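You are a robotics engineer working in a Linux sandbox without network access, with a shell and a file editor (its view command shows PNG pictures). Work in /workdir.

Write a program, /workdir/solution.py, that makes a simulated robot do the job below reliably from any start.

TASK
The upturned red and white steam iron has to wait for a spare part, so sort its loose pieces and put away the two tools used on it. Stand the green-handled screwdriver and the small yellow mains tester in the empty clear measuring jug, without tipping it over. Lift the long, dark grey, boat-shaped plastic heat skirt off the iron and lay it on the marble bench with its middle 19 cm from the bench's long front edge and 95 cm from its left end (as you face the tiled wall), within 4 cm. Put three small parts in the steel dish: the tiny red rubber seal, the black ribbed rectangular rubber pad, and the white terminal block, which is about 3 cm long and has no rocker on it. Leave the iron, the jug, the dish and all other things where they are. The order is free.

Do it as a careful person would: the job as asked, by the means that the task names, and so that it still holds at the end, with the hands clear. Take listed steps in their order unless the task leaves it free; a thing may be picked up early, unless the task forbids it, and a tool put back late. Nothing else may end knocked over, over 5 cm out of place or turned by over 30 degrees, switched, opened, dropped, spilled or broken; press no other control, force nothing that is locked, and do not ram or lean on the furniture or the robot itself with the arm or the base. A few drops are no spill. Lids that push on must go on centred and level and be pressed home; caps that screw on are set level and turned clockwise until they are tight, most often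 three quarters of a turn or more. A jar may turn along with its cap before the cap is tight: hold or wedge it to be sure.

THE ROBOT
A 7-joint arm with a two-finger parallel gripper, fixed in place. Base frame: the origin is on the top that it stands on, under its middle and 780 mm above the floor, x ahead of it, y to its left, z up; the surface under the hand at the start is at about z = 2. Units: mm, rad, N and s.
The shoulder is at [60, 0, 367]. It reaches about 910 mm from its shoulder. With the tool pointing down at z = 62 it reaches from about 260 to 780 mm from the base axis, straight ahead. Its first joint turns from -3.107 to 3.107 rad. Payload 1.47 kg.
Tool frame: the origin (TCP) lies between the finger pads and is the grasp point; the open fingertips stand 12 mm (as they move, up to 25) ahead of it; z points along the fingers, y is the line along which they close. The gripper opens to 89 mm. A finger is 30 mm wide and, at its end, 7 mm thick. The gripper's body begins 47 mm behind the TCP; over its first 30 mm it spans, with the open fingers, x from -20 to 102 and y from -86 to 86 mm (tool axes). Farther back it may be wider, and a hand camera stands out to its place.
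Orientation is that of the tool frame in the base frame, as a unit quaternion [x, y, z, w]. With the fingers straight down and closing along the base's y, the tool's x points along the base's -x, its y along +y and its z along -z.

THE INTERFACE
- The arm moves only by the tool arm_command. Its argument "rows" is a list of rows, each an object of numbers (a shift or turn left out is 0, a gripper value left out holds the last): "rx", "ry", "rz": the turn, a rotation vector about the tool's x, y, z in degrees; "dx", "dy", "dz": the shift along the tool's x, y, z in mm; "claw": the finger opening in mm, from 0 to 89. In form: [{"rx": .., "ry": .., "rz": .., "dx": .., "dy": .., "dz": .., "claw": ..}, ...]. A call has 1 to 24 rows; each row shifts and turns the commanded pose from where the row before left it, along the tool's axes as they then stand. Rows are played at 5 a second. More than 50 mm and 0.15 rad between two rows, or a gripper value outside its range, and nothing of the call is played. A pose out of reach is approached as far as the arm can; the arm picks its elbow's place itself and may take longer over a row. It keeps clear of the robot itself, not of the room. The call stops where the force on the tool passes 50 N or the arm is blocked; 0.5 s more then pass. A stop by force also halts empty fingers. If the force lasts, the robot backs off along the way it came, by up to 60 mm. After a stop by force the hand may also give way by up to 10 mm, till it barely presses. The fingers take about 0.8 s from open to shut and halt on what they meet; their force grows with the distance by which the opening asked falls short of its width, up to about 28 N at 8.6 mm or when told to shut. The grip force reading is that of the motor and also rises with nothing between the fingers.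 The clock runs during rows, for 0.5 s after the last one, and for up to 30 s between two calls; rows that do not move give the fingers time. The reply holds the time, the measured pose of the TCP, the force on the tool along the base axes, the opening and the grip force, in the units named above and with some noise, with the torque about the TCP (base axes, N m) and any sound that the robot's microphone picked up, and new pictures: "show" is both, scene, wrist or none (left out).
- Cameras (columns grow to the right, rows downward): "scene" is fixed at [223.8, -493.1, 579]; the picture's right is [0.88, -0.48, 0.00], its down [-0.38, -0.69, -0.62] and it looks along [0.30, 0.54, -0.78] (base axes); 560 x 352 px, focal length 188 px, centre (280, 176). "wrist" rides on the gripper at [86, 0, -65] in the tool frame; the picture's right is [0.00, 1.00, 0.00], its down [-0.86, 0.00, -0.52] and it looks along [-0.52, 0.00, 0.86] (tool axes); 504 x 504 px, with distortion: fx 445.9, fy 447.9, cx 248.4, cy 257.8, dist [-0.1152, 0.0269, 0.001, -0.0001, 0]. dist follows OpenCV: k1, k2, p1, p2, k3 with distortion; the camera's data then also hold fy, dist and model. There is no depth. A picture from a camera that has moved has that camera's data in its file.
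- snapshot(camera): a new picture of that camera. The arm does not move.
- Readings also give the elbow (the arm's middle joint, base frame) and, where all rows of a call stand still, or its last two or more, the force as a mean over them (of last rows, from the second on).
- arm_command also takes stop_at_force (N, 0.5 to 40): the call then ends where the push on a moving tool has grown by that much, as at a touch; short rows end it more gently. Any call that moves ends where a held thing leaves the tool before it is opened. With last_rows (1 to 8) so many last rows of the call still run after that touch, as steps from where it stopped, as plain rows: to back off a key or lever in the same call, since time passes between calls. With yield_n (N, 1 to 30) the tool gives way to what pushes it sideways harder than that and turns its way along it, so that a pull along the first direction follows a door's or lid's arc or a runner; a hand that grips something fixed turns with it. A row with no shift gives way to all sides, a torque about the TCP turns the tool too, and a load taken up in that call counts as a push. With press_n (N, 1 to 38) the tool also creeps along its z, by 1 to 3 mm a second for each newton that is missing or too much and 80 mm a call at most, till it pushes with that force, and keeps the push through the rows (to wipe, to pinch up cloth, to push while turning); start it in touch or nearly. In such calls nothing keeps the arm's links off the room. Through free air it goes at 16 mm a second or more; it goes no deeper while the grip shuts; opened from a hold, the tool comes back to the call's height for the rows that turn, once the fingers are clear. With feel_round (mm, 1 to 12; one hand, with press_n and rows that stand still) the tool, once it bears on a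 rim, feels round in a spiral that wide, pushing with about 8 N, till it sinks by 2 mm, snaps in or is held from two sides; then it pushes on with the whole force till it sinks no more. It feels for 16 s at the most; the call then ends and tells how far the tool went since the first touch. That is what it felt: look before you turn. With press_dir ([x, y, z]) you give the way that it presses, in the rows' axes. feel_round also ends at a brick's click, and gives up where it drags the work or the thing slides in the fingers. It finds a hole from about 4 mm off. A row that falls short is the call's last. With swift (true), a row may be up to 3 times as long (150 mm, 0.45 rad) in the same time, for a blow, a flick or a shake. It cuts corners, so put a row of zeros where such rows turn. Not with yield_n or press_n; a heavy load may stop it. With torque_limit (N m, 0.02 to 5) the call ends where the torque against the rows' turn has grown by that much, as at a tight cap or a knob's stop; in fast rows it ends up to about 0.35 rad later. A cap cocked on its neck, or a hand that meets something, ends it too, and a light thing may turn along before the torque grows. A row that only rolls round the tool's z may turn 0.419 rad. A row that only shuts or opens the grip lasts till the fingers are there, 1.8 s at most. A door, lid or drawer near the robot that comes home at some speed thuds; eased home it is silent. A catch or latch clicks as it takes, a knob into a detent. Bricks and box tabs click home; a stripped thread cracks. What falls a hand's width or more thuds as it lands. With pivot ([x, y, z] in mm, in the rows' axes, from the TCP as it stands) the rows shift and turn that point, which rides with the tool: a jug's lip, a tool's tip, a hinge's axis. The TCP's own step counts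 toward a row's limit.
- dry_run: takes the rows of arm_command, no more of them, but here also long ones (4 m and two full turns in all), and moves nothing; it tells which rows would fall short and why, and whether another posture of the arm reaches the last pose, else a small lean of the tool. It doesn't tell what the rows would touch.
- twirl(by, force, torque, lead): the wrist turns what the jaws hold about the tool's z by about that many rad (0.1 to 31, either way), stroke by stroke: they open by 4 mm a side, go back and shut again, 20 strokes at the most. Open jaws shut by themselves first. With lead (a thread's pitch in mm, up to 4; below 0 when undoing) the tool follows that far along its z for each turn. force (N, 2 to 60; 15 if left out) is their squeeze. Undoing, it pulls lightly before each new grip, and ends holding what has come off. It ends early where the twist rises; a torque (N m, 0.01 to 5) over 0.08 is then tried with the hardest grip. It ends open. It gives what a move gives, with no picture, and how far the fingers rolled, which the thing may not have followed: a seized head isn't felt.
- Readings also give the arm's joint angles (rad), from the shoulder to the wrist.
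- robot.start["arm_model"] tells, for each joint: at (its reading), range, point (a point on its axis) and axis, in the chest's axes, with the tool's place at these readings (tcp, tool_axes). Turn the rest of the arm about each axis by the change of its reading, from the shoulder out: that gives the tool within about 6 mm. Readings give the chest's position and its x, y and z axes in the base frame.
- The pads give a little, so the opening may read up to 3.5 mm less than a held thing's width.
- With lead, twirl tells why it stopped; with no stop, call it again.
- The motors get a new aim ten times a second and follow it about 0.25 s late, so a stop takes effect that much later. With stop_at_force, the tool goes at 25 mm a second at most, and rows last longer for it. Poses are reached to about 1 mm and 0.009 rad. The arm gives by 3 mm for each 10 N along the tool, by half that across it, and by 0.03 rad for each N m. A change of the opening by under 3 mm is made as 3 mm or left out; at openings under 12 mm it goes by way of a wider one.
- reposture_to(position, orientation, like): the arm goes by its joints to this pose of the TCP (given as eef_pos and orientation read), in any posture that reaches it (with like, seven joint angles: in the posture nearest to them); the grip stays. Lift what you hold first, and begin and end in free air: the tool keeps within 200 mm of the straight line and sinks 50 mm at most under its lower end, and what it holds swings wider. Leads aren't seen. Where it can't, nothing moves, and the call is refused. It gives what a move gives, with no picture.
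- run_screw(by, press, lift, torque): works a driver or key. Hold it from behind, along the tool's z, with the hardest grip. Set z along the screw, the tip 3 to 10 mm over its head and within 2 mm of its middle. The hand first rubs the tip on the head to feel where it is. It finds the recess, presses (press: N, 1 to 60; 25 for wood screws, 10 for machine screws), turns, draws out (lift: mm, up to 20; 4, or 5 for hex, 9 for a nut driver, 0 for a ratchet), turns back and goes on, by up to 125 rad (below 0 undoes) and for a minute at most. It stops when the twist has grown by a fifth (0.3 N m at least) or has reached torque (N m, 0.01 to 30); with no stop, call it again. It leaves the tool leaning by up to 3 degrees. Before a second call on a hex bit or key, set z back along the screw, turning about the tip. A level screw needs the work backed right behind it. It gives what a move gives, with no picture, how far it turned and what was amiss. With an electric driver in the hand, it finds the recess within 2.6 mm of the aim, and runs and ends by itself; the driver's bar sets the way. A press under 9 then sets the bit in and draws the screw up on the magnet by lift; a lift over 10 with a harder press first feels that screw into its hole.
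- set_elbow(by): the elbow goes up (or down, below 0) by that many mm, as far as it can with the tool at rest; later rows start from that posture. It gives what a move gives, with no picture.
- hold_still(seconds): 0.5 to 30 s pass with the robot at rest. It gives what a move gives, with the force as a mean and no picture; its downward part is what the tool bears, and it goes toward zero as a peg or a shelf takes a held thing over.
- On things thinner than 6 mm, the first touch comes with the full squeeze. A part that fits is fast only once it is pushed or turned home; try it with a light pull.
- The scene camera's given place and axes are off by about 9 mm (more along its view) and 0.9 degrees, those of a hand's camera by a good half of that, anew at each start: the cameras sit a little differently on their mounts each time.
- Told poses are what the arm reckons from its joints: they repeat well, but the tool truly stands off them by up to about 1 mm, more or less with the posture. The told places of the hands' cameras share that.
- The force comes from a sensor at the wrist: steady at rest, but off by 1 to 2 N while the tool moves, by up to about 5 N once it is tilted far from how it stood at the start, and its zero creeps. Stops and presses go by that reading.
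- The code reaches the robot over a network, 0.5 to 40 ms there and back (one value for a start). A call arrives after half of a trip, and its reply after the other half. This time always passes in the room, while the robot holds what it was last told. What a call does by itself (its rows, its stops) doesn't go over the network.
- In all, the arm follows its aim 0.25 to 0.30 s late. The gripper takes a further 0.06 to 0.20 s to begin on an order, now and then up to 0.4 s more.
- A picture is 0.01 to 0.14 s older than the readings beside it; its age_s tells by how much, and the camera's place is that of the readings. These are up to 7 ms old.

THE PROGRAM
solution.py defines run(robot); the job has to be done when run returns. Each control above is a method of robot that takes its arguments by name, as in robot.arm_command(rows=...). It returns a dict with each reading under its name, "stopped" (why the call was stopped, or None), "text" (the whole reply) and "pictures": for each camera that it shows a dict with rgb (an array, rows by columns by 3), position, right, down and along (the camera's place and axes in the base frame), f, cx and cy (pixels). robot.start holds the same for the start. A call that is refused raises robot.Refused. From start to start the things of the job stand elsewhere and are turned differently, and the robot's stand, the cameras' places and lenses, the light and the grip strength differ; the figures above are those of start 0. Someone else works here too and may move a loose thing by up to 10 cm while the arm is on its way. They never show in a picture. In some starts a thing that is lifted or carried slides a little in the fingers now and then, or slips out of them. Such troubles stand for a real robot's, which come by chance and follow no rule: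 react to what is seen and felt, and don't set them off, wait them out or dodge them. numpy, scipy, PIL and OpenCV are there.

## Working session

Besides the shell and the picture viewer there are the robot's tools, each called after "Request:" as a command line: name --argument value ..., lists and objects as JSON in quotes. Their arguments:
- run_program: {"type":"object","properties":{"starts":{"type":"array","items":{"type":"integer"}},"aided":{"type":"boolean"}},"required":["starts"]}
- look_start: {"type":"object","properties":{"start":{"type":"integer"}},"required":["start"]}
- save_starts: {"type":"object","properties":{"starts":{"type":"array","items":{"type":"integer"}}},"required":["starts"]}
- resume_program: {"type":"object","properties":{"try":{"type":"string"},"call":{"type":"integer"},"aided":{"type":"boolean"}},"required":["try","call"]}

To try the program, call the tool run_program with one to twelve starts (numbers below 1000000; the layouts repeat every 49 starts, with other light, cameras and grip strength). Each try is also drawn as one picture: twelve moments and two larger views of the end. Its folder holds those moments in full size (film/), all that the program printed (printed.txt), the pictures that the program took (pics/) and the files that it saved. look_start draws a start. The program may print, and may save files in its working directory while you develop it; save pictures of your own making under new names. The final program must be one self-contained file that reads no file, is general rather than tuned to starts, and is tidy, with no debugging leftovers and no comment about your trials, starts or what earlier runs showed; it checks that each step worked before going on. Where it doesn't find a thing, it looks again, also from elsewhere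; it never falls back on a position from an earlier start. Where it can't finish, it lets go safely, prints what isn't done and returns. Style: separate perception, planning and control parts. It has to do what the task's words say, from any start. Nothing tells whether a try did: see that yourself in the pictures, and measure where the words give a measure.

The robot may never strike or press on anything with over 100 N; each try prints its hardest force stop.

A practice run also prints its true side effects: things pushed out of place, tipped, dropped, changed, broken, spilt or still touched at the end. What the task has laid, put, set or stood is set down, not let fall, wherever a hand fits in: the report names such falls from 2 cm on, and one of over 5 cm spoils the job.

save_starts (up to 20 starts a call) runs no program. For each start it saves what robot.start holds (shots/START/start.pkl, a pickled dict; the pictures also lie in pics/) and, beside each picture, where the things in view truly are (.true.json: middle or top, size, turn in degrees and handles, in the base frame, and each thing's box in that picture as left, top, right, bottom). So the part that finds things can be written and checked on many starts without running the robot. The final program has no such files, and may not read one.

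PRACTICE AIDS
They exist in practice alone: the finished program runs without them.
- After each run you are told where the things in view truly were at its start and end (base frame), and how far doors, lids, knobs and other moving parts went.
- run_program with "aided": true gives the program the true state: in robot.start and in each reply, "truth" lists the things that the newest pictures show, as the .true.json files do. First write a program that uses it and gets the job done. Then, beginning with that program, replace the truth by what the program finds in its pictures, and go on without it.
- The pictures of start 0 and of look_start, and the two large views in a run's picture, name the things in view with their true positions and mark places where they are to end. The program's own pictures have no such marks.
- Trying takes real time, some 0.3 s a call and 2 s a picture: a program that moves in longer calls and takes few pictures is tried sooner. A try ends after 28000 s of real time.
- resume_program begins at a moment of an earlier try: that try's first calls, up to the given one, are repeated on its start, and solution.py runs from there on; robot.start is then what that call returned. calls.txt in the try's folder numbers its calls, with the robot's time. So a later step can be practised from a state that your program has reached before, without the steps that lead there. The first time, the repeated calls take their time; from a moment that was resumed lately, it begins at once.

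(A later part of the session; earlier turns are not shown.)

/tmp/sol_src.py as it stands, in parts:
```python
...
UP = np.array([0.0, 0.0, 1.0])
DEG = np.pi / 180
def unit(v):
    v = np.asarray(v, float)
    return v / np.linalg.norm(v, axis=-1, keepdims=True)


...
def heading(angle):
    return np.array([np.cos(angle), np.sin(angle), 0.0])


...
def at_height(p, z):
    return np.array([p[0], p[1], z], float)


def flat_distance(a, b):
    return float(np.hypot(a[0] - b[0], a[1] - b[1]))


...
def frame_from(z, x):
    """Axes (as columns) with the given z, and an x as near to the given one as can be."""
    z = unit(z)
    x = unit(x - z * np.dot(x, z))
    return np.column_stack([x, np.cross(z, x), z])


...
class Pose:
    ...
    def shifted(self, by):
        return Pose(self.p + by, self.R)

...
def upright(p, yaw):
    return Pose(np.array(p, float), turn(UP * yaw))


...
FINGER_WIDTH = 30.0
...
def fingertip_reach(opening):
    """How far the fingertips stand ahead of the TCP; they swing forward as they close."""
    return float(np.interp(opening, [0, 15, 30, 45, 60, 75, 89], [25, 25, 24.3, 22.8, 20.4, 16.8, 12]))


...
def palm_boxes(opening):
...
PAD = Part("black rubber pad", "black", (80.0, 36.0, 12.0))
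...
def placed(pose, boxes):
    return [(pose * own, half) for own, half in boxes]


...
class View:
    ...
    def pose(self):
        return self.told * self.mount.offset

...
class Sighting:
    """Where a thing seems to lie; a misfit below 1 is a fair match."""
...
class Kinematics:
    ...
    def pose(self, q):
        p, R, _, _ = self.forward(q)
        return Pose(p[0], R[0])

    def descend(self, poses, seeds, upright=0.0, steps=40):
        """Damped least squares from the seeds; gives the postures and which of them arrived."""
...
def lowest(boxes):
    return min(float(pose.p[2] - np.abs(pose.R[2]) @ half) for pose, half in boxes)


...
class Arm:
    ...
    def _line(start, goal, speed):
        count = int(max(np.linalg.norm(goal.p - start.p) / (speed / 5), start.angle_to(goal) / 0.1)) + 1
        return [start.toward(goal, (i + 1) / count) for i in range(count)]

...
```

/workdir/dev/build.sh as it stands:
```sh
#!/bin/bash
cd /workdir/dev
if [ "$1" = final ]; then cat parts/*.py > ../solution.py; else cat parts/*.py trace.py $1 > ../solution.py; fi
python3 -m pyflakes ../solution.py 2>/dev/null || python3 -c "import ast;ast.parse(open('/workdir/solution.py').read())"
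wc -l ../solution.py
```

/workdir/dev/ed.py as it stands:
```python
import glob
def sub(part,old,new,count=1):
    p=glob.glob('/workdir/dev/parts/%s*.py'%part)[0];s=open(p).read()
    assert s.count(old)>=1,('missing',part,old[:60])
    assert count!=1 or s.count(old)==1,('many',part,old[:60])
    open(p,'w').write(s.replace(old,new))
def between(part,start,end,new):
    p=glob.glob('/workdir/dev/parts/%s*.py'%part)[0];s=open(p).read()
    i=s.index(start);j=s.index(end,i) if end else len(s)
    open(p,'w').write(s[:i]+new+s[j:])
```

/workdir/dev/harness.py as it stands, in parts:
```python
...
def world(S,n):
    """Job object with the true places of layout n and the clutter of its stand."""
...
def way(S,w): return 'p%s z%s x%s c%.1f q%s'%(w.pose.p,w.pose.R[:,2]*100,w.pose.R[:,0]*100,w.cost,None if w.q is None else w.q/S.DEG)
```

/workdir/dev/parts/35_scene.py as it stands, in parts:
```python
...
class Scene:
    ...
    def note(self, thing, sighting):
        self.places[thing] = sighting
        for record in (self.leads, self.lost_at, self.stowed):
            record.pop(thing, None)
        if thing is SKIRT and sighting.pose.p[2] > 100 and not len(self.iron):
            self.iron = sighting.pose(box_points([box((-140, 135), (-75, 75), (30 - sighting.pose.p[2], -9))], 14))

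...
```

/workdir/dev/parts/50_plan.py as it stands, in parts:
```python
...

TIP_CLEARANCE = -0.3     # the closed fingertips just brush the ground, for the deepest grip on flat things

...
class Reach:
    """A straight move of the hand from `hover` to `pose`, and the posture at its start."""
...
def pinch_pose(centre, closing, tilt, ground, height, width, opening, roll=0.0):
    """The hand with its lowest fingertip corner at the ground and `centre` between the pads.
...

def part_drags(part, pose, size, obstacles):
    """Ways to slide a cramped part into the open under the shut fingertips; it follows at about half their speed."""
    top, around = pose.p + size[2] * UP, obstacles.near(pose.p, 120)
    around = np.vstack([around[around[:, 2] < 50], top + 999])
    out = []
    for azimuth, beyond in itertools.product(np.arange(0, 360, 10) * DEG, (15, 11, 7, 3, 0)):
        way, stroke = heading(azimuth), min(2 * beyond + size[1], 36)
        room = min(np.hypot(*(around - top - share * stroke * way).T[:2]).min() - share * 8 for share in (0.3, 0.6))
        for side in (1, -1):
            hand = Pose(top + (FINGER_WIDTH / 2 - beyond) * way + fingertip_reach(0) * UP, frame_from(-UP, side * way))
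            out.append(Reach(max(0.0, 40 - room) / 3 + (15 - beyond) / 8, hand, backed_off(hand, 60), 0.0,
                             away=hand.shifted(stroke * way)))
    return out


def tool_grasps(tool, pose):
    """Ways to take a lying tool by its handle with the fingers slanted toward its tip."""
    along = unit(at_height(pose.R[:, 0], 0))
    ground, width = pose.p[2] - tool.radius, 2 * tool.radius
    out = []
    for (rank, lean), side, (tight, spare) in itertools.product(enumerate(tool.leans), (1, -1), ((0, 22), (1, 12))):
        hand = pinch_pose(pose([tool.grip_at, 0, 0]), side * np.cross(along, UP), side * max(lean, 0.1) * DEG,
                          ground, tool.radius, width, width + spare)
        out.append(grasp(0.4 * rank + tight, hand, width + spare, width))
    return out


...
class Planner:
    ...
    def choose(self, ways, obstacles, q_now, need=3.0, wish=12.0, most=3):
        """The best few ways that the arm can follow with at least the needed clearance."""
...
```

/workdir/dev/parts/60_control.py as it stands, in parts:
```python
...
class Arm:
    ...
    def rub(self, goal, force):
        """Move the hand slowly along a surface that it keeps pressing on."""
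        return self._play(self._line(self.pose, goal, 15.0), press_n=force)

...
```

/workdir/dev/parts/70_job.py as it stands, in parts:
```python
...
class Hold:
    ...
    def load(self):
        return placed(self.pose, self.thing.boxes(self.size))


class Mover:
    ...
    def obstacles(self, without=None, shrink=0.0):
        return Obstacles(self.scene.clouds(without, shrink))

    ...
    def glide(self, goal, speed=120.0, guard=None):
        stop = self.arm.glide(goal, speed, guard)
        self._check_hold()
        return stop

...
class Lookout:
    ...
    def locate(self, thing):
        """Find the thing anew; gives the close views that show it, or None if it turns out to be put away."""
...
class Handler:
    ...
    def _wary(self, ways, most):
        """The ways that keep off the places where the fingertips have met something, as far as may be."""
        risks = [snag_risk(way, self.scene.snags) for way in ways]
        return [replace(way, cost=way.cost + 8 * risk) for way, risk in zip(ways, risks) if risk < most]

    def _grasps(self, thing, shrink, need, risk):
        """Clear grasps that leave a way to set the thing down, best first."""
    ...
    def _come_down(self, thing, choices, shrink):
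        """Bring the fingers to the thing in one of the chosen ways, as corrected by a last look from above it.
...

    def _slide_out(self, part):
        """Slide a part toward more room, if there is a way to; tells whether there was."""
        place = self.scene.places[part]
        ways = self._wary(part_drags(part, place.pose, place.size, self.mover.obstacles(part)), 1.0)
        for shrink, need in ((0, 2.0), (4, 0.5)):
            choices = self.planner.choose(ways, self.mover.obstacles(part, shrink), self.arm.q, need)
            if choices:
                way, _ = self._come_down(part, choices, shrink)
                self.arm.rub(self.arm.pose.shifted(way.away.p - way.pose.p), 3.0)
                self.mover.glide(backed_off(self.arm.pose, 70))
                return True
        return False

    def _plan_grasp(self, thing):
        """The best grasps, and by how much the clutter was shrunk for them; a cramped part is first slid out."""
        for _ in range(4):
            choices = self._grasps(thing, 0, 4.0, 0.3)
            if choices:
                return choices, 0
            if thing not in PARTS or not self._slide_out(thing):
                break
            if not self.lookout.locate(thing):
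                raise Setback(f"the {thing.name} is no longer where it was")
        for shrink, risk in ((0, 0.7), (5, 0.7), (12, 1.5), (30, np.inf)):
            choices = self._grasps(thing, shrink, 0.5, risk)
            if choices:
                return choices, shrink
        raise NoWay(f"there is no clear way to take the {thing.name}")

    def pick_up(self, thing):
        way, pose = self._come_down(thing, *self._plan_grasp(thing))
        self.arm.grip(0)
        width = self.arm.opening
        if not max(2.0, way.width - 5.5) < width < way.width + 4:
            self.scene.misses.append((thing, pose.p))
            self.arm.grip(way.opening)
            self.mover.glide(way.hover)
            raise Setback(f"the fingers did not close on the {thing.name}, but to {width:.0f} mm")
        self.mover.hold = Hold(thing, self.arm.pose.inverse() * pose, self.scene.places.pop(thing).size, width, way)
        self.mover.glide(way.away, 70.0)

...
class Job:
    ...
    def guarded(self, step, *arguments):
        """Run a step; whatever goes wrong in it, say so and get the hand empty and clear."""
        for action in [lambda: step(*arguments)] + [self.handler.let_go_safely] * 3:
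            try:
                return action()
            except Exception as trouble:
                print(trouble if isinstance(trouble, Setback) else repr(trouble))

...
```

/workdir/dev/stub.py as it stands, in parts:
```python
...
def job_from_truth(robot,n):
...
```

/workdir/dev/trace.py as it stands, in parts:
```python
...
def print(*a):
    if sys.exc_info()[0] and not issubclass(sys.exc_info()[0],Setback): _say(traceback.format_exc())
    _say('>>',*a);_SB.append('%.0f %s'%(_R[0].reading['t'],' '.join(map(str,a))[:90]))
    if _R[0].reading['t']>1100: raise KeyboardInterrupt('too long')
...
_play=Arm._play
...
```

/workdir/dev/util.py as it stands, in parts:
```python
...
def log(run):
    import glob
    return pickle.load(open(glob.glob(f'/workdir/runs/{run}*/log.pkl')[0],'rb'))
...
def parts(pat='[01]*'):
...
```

```bash
cd /workdir; ls runs/022_start122; ls -d tries/* 2>/dev/null | tail -3; ls; python - <<'E'
import pickle
L=pickle.load(open('/workdir/runs/022_start122/log.pkl','rb'))
print(L['start']['arm_model'])
for i,e in enumerate(L['log'][10:17],10):
    t=[x for x in (e.get('truth') or []) if 'pad' in x['name']]
    print(i,e.get('ctx'),t and (t[0]['centre'],t[0]['yaw']))
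E
```

```text
calls.txt
film
film.png
log.pkl
pics
printed.txt
solution.py
trace.txt
dev
pics
runs
shots
solution.py
start0
trace.txt
view
{'at': [-0.97861, -0.24295, 0.35797, 2.10417, 0.08762, 1.26676, 2.48675], 'range': [[-3.05433, 3.05433], [-2.02458, 2.05949], [-3.05433, 3.05433], [-0.05236, 3.15905], [-3.05433, 3.05433], [-1.65806, 3.10669], [-3.05433, 3.05433]], 'point': [[60.0, 0.0, 0.0], [60.0, 0.0, 0.0], [20.7, 58.5, 284.4], [62.6, 29.2, 296.3], [343.8, -179.1, 267.3], [343.8, -179.1, 267.3], [404.0, -225.5, 170.3]], 'axis': [[0.0, 0.0, 1.0], [0.8297, 0.5582, 0.0], [-0.1343, 0.1996, 0.9706], [0.5873, 0.805, -0.0843], [0.7555, -0.5826, -0.2996], [0.6104, 0.7921, -0.0008], [-0.0007, -0.0005, -1.0]], 'slides': [False, False, False, False, False, False, False], 'tcp': [403.9, -225.6, 20.5], 'tool_axes': [[-1.0, 0.0018, 0.0007], [0.0018, 1.0, -0.0005], [-0.0007, -0.0005, -1.0]]}Traceback (most recent call last):
  File "<stdin>", line 5, in <module>
TypeError: string indices must be integers, not 'str'
```

```bash
cd /workdir/dev; export OMP_NUM_THREADS=1 OPENBLAS_NUM_THREADS=1; cat > t25.py <<'E'
from harness import *
S=parts('[0-7]*')
j,k=world(S,24);K=j.mover.kinematics
K.may_reach=lambda p:True
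for low in (0.66,0.55,0.45):
  K.low[3]=low;row=[]
  for tilt in (0,16,32,40,48,56,64,70):
    best=None
    for r in range(740,960,4):
        c=K.shoulder*[1,1,0]+r*S.heading(-0.3)
        p=S.pinch_pose(c,S.heading(-0.3-np.pi/2),tilt*S.DEG,0,10,36,58)
        if p.R[:,2]@S.heading(-0.3)<-1e-3: p=S.pinch_pose(c,S.heading(-0.3+np.pi/2),tilt*S.DEG,0,10,36,58)
        q,ok=K.descend([p],[-0.3,1.2,0,0.9,0,0.2,0],steps=80)
        if ok[0]: best=(r,q[0],p)
    row.append('%d:%d(low %.0f)'%(tilt,best[0],S.lowest(S.placed(best[2],S.palm_boxes(58)))))
  print(low,row,best[1]/S.DEG)
for n in range(49):
    j,k=world(S,n)
    r={t.name.split()[-1]:int(S.flat_distance(p.pose(t.middle),K.shoulder)) for t,p in j.scene.places.items()}
    far={a:b for a,b in r.items() if b>735}
    if far: print(n,k,far)
E
python t25.py; python - <<'E'
import pickle
L=pickle.load(open('/workdir/runs/022_start122/log.pkl','rb'))
for i,e in enumerate(L['log'][10:17],10):
    print(i,e.get('ctx'),str(e['truth'])[:100])
E
tail -30 ../runs/022_start122/printed.txt | cut -c1-200 | head -5; sed -n '/^ *[2-4][0-9] /p' ../runs/022_start122/calls.txt | cut -c1-200 | head -40
```

```text
10 [('inspect', 'measuring jug')] {'green screwdriver': {'name': 'green screwdriver', 'centre': [443.0, 70.0, 17.0], 'size': [29.0, 29
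11 [('inspect', 'black rubber pad')] {'green screwdriver': {'name': 'green screwdriver', 'centre': [443.0, 70.0, 17.0], 'size': [29.0, 29
12 [('pick_up', 'black rubber pad')] {'green screwdriver': {'name': 'green screwdriver', 'centre': [443.0, 70.0, 17.0], 'size': [29.0, 29
13 [('inspect', 'black rubber pad')] {'green screwdriver': {'name': 'green screwdriver', 'centre': [443.0, 70.0, 17.0], 'size': [29.0, 29
14 [('pick_up', 'black rubber pad')] {'green screwdriver': {'name': 'green screwdriver', 'centre': [443.0, 70.0, 17.0], 'size': [29.0, 29
15 [('inspect', 'black rubber pad')] {'green screwdriver': {'name': 'green screwdriver', 'centre': [443.0, 70.0, 17.0], 'size': [29.0, 29
16 [('inspect', 'black rubber pad')] {'green screwdriver': {'name': 'green screwdriver', 'centre': [443.0, 70.0, 17.0], 'size': [29.0, 29
58 the fingers did not close on the black rubber pad, but to 74 mm | 76 the fingers did not close on the black rubber pad, but to 0 mm | 78 there is no clear way to take the black rubber pad | 87 ther
20 23.0 s reposture_to
21 24.4 s reposture_to
22 25.8 s reposture_to
23 25.8 s snapshot
24 27.4 s reposture_to
25 27.4 s snapshot
26 33.6 s reposture_to
27 33.6 s snapshot
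28 36.4 s reposture_to
29 37.8 s reposture_to
30 37.8 s snapshot
31 40.1 s reposture_to
32 40.2 s snapshot
33 42.9 s reposture_to
34 42.9 s snapshot
35 48.2 s reposture_to
36 48.9 s arm_command
37 49.0 s snapshot
38 50.3 s arm_command
39 52.8 s arm_command
40 54.2 s arm_command
41 55.9 s arm_command
42 57.0 s arm_command
43 58.4 s arm_command
44 60.4 s reposture_to
45 60.4 s snapshot
46 64.4 s reposture_to
47 65.2 s arm_command
48 65.2 s snapshot
49 66.2 s arm_commandTraceback (most recent call last):
  File "/workdir/dev/t25.py", line 15, in <module>
    row.append('%d:%d(low %.0f)'%(tilt,best[0],S.lowest(S.placed(best[2],S.palm_boxes(58)))))
                                       ~~~~^^^
TypeError: 'NoneType' object is not subscriptable
```

```bash
cd /workdir/dev; export OMP_NUM_THREADS=1 OPENBLAS_NUM_THREADS=1; sed -i 's/range(740,960,4)/range(640,960,4)/' t25.py; python t25.py; python - <<'E'
import pickle
L=pickle.load(open('/workdir/runs/022_start122/log.pkl','rb'))
for i,e in enumerate(L['log'][10:17],10):
    t=e['truth'].get('black ribbed rubber pad');print(i,t and (t['centre'],t['yaw']))
E
```

```text
0.66 ['0:712(low 51)', '16:776(low 50)', '32:820(low 46)', '40:832(low 42)', '48:840(low 38)', '56:840(low 23)', '64:828(low 7)', '70:812(low -5)'] [-17. 102.  -0.  40.   0. -32.  -0.]
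0.55 ['0:716(low 51)', '16:780(low 50)', '32:824(low 46)', '40:836(low 42)', '48:844(low 38)', '56:844(low 23)', '64:832(low 7)', '70:816(low -5)'] [-17. 104.  -0.  35.   0. -29.  -0.]
0.45 ['0:716(low 51)', '16:780(low 50)', '32:824(low 46)', '40:840(low 42)', '48:844(low 38)', '56:844(low 23)', '64:832(low 7)', '70:820(low -5)'] [-17. 107.  -0.  29.   0. -26.  -0.]
0 A {'pad': 762, 'jug': 822}
2 C {'jug': 772}
3 A {'jug': 822}
4 A {'jug': 822}
5 A {'pad': 817, 'jug': 822}
6 A {'jug': 822}
7 A {'jug': 822}
10 C {'jug': 772}
11 C {'pad': 804, 'jug': 772}
12 A {'jug': 822}
13 A {'jug': 822}
14 A {'jug': 822}
15 A {'jug': 822}
18 A {'jug': 822}
20 A {'jug': 822}
21 A {'pad': 812, 'jug': 822}
23 C {'pad': 817, 'jug': 772}
24 A {'pad': 814, 'jug': 822}
25 A {'jug': 822}
26 C {'pad': 808, 'jug': 772}
29 C {'jug': 772}
33 C {'jug': 772}
34 A {'jug': 822}
35 A {'jug': 822}
37 A {'jug': 822}
39 C {'jug': 772}
41 C {'jug': 772}
42 C {'jug': 772}
43 C {'jug': 772}
44 A {'jug': 822}
46 C {'jug': 772}
47 A {'jug': 822}
48 A {'pad': 765, 'jug': 822}
10 ([831.0, -264.0, 6.0], 93.0)
11 ([831.0, -264.0, 6.0], 93.0)
12 ([831.0, -264.0, 6.0], 93.0)
13 ([832.0, -264.0, 6.0], 93.0)
14 ([832.0, -264.0, 6.0], 93.0)
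15 ([890.0, -303.0, 6.0], 96.0)
16 ([890.0, -303.0, 6.0], 96.0)
```

```bash
cd /workdir/dev; export OMP_NUM_THREADS=1 OPENBLAS_NUM_THREADS=1; python - <<'E'
from ed import *
sub('70','if not max(2.0, way.width - 5.5) < width < way.width + 4:','if not max(2.0, way.width - max(5.5, 0.13 * way.width)) < width < way.width + 4:')
E
cat > t26.py <<'E'
from harness import *
import sys
S=parts('[0-7]*')
j,k=world(S,24);K=j.mover.kinematics;sc=j.scene
az=-0.33
for r in (790,810,825,840,855,870):
    row=[]
    for yaw in range(0,180,15):
        pose=S.upright(K.shoulder*[1,1,0]+r*S.heading(az),az+yaw*S.DEG)
        sc.note(S.PAD,S.Sighting(pose,0.3,S.PAD.size))
        g=j.handler._grasps(S.PAD,0,4.0,0.3)
        row.append('%2d/%4.1f'%(g[0].width,g[0].cost) if g else '   -   ')
    print(r,' '.join(row),flush=True)
E
time python t26.py
```

```text
790 36/ 2.8 36/ 2.8 36/ 3.3 36/ 4.7 36/ 6.4 80/ 7.1 80/ 6.7 80/ 7.1 36/ 6.6 36/ 4.9 36/ 3.5 36/ 3.0
810 36/ 3.7 36/ 3.7 36/ 5.1 36/ 6.2 36/ 8.8 80/ 8.3 80/ 7.7 80/ 8.2 36/ 9.2 36/ 6.6 36/ 5.0 36/ 4.0
825 36/ 5.0 36/ 5.2 36/ 6.7 36/ 8.3    -    80/10.6 80/ 9.2 80/10.5    -    36/ 8.0 36/ 6.7 36/ 5.3
840 36/ 6.4 36/ 6.8 36/ 8.4 36/10.1    -       -       -       -       -    36/10.0 36/ 8.1 36/ 6.9
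855 36/ 8.0 36/ 9.2 36/11.0    -       -       -       -       -       -       -    36/11.0 36/ 9.2
870    -       -       -       -       -       -       -       -       -       -       -       -   
real	3m25.119s
user	3m21.848s
sys	0m0.131s
```

```bash
cd /workdir/dev; export OMP_NUM_THREADS=1 OPENBLAS_NUM_THREADS=1; python - <<'E'
from ed import *
sub('50','''def tool_grasps(tool, pose):''','''def part_pulls(pose, size, shoulder):
    """Ways to draw a part that lies too far out toward the arm, under the edge of the shut and slanted fingertips."""
    inward = unit(at_height(shoulder - pose.p, 0))
    out = []
    for x, y, tilt in itertools.product(np.linspace(-1, 1, 9), np.linspace(-1, 1, 5), np.array([36, 44, 52]) * DEG):
        spot = pose([x * (size[0] / 2 - 5), y * (size[1] / 2 - 5), size[2]])
        R = frame_from(-np.sin(tilt) * inward - np.cos(tilt) * UP, -inward)
        hand = Pose(spot - R @ [-FINGER_WIDTH / 2, 0, fingertip_reach(0)], R)
        cost = ((spot - pose.p) @ inward + abs(np.cross(spot - pose.p, inward)[2])) / 6
        out.append(Reach(cost, hand, hand.shifted(50 * UP + 25 * inward), 0.0, away=hand.shifted(55 * inward)))
    return out


def tool_grasps(tool, pose):''')
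sub('60','''        """Move the hand slowly along a surface that it keeps pressing on."""
        return self._play(self._line(self.pose, goal, 15.0), press_n=force)''','''        """Move the hand slowly over a level surface that it keeps pressing down on."""
        return self._play(self._line(self.pose, goal, 15.0), press_n=force, press_dir=(-UP @ self.pose.R).tolist())''')
between('70','    def _slide_out(self, part):','    def _plan_grasp','''    def _slide_out(self, part):
        """Slide a part toward more room or into reach, if there is a way to; tells whether there was."""
        place, shoulder = self.scene.places[part], self.lookout.shoulder
        if flat_distance(place.pose.p, shoulder) > UPRIGHT_REACH:
            ways, force = part_pulls(place.pose, place.size, shoulder), 6.0
        else:
            ways, force = part_drags(place.pose, place.size, self.mover.obstacles(part)), 3.0
        for shrink, need in ((0, 2.0), (4, 0.5)):
            choices = self.planner.choose(self._wary(ways, 1.0), self.mover.obstacles(part, shrink), self.arm.q, need)
            if choices:
                way, _ = self._come_down(part, choices, shrink)
                self.arm.rub(self.arm.pose.shifted(way.away.p - way.pose.p), force)
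                self.mover.glide(self.arm.pose.shifted(way.hover.p - way.pose.p))
                return True
        return False

''')
sub('50','def part_drags(part, pose, size, obstacles):','def part_drags(pose, size, obstacles):')
sub('50','''TIP_CLEARANCE = -0.3 ''','''UPRIGHT_REACH = 710.0    # how far from the shoulder the hand gets to the bench with its fingers straight down
TIP_CLEARANCE = -0.3 ''')
E
cat ed.py; cat > e9.py <<'E'

def run(robot):
    T={t['name']:t for t in robot.start['truth']}
    n=24
    j,W=job_from_truth(robot,n);sc=j.scene;m=j.mover;arm=m.arm
    def where():
        r=robot.snapshot(camera='wrist');t={t['name']:t for t in r['truth']}.get('black ribbed rubber pad')
        return t and (t['centre'],t['yaw'],t.get('tilt'))
    sc.note(PAD,Sighting(W['pad'],0.3,PAD.size))
    rub=arm.rub
    def rub2(goal,force):
        a=arm.pose.p;builtins.print('f0',arm.reading['force']);st=rub(goal,force);builtins.print('rub',st,arm.pose.p-a,arm.reading['force'],arm.pose.R[:,2])
    arm.rub=rub2
    for k in range(3):
        j.lookout.locate(PAD)
        builtins.print('before',where())
        j.guarded(j.handler._slide_out,PAD)
        builtins.print('after',where(),arm.reading['force'])
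E
./build.sh "stub.py e9.py"; cat trace.py | head -60
```

```text
import glob
def sub(part,old,new,count=1):
    p=glob.glob('/workdir/dev/parts/%s*.py'%part)[0];s=open(p).read()
    assert s.count(old)>=1,('missing',part,old[:60])
    assert count!=1 or s.count(old)==1,('many',part,old[:60])
    open(p,'w').write(s.replace(old,new))
def between(part,start,end,new):
    p=glob.glob('/workdir/dev/parts/%s*.py'%part)[0];s=open(p).read()
    i=s.index(start);j=s.index(end,i) if end else len(s)
    open(p,'w').write(s[:i]+new+s[j:])
2298 ../solution.py


# ---------------------------------------------------------------- development trace
import pickle, time, traceback, sys
_LOG=[];_CTX=[];_T={};_R=[None]
_NAMES={SEAL:'red steam seal',BLOCK:'terminal block',PAD:'black ribbed rubber pad',DISH:'steel parts dish',SKIRT:'iron heat skirt',JUG:'measuring jug',TESTER:'yellow mains tester',SCREWDRIVER:'green screwdriver'}
def _f(v): return '('+' '.join('%.0f'%x for x in v)+')'
import builtins
_OUT=open('trace.txt','w')
def _say(*a): builtins.print('%5.0f'%_R[0].reading['t'],*a,file=_OUT,flush=True)
_SB=[]
def print(*a):
    if sys.exc_info()[0] and not issubclass(sys.exc_info()[0],Setback): _say(traceback.format_exc())
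    _say('>>',*a);_SB.append('%.0f %s'%(_R[0].reading['t'],' '.join(map(str,a))[:90]))
    if _R[0].reading['t']>1100: raise KeyboardInterrupt('too long')
def _picture(self,camera='wrist'):
    r=self.robot.snapshot(camera=camera);p=r['pictures'][camera]
    for t in r.get('truth') or []: _T[t['name']]=t
    q=dict(p);q['rgb']=cv2.imencode('.jpg',p['rgb'],[cv2.IMWRITE_JPEG_QUALITY,98,cv2.IMWRITE_JPEG_SAMPLING_FACTOR,cv2.IMWRITE_JPEG_SAMPLING_FACTOR_444])[1]
    _LOG.append(dict(pic=q,opening=self.opening,truth={t['name']:t for t in r.get('truth') or []},ctx=list(_CTX),t=self.reading['t'],q=self.q,hand=(self.pose.p,self.pose.R),mount=_J[0].lookout.mount.error.copy(),held=_J[0].mover.hold and _J[0].mover.hold.thing.name))
    return p
Arm.picture=_picture
def _err(thing,s):
    if s is None: return 'None'
    c=s.pose([thing.length/2,0,0]) if thing in TOOLS else s.pose([14,0,0]) if thing is JUG else s.pose.p
    t=_T.get(_NAMES[thing]);e=''
    if t: e=' ERR %s'%_f(c[:2]-t['centre'][:2])
    return '%s %.0f° m%.2f%s%s'%(_f(c),bearing(s.pose.R[:,0])/DEG,s.misfit,'' if s.size in (None,getattr(thing,'size',None)) else ' '+str(s.size),e)
def _wrap(cls,name,show=None,ctx=False):
    f=getattr(cls,name)
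    def g(self,*a,**k):
        if ctx: _CTX.append((name,)+tuple(x.name for x in a[:1] if hasattr(x,'name')))
        t=time.process_time()
        try: r=f(self,*a,**k)
        finally:
            if ctx: _CTX.pop()
        if show:
            m=show(self,r,*a,**k)
            if m: _say(m,'[%.0fs]'%(time.process_time()-t) if time.process_time()-t>4 else '')
        return r
    setattr(cls,name,g)
def _way(w): return 'p%s z%s x%s c%.1f q%s'%(_f(w.pose.p),_f(w.pose.R[:,2]*100),_f(w.pose.R[:,0]*100),w.cost,_f(w.q/DEG))
_wrap(Scene,'sight',lambda s,r,th,v,near:'sight %s #%d x%d: %s'%(th.colour if hasattr(th,'colour') else th.name,len(_LOG)-1,len(v),_err(th,r)))
_wrap(Scene,'follow_up',lambda s,r,th,v:'  follow #%d: %s'%(len(_LOG)-1,_err(th,r)))
_wrap(Scene,'gather_leads',lambda s,r,th,v:'leads %s: %s'%(th.name,' | '.join(_err(th,l) for l in s.leads[th])))
_wrap(Scene,'part_in_dish',lambda s,r,th,v:'  in dish #%d %s: %s'%(len(_LOG)-1,th.colour,r and '%s m%.2f'%(_f(s.stowed[th].pose.p),s.stowed[th].misfit)))
_wrap(Scene,'tool_in_jug',lambda s,r,th,v:'  in jug #%d %s: %s %s'%(len(_LOG)-1,th.colour,r and 'tilt %.0f'%(np.arccos(-s.stowed[th].pose.R[2,0])/DEG),{k:_T[_NAMES[th]][k] for k in('centre','tilt')} if _NAMES[th] in _T else ''))
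_wrap(Scene,'skirt_error',lambda s,r:'  skirt error %.0f'%r)
_wrap(Mover,'feel_down',lambda s,r,w,*a:'  down %s short %.1f'%(_way(w) if w.q is not None else '',r))
_wrap(Handler,'_grasps',lambda s,r,th,*a:'  grasps %d %s'%(len(r),a))
_wrap(Handler,'_slide_out',lambda s,r,th:'  slid %s'%r)
_wrap(Handler,'pick_up',lambda s,r,th:'  holds w %.1f'%s.arm.opening,True)
_wrap(Handler,'set_down',None,True)
_wrap(Lookout,'survey',lambda s,r:'survey done, mat %s edge %s %.1f mount %s'%(_f(s.scene.bench.mat_corner),_f(s.scene.bench.edge.p),bearing(s.scene.bench.edge.R[:,0])/DEG,s.mount.error.round(1)),True)
_wrap(Lookout,'measure_left_end',lambda s,r:'corner %s goal %s'%(_f(s.scene.bench.corner.p),_f(s.scene.bench.corner([950,190,0]))),True)
_wrap(Lookout,'inspect',None,True);_wrap(Lookout,'put_away',None,True)
_wrap(Lookout,'look',lambda s,r,w:None if r else '  !! no view')
_play=Arm._play
def _pl(self,poses,**k):
    import sys
```

Request:
run_program --starts '[24]' --aided true

```text
start 24: the program ran to its end; ended at 58 s after 44 calls; force stops 0; side effects: none; picture: runs/023_start24/film.png
truly, at the start (base frame, mm): green screwdriver middle [443.0, 70.0, 17.0], turned 90.0 degrees; measuring jug middle [893.0, -75.0, 75.0], turned 0.0 degrees; yellow mains tester middle [725.0, -71.0, 9.0], turned 0.0 degrees; iron heat skirt middle [584.0, 332.0, 161.0], turned 147.0 degrees; bench front strip top [700.0, -243.0, 0.0], turned 0.0 degrees; red steam seal middle [764.0, -9.0, 6.0], turned 66.0 degrees; steel parts dish middle [560.0, -20.0, 23.0], turned 0.0 degrees; black ribbed rubber pad middle [831.0, -264.0, 6.0], turned 93.0 degrees; terminal block middle [679.0, -35.0, 8.0], turned 158.0 degrees
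truly, at the end (base frame, mm): green screwdriver middle [443.0, 70.0, 17.0], turned 90.0 degrees; measuring jug middle [893.0, -75.0, 75.0], turned 0.0 degrees; yellow mains tester middle [725.0, -71.0, 9.0], turned 0.0 degrees; iron heat skirt middle [584.0, 332.0, 161.0], turned 147.0 degrees; bench front strip top [700.0, -243.0, 0.0], turned 0.0 degrees; steel parts dish middle [560.0, -20.0, 23.0], turned 0.0 degrees; black ribbed rubber pad middle [717.0, -227.0, 6.0], turned 93.0 degrees; iron heel cover middle [593.0, 192.0, 34.0], turned -22.0 degrees
before ([831.0, -264.0, 6.0], 93.0, 0)
f0 [0.5, -0.1, 0.4]
rub None [-49.4  15.1  -1.4] [3.8, -0.5, 5.7] [ 0.67214268 -0.21383457 -0.70887164]
after ([793.0, -253.0, 6.0], 93.0, 0) [0.3, 0.0, 0.6]
before ([793.0, -253.0, 6.0], 93.0, 0)
f0 [0.3, -0.3, 0.6]
rub None [-46.7  18.8  -1.6] [3.9, -1.0, 6.1] [ 0.56685584 -0.21501718 -0.79526227]
after ([756.0, -239.0, 6.0], 93.0, 0) [0.5, -0.4, 0.2]
before ([756.0, -239.0, 6.0], 93.0, 0)
f0 [0.3, -0.1, 0.5]
rub None [-47.6  15.1  -0.7] [3.6, -0.9, 5.0] [ 0.57034961 -0.17524847 -0.80248943]
after ([717.0, -227.0, 6.0], 93.0, 0) [0.4, 0.1, 0.3]
```

```bash
cd /workdir/dev; ./build.sh
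```

```text
2247 ../solution.py
```

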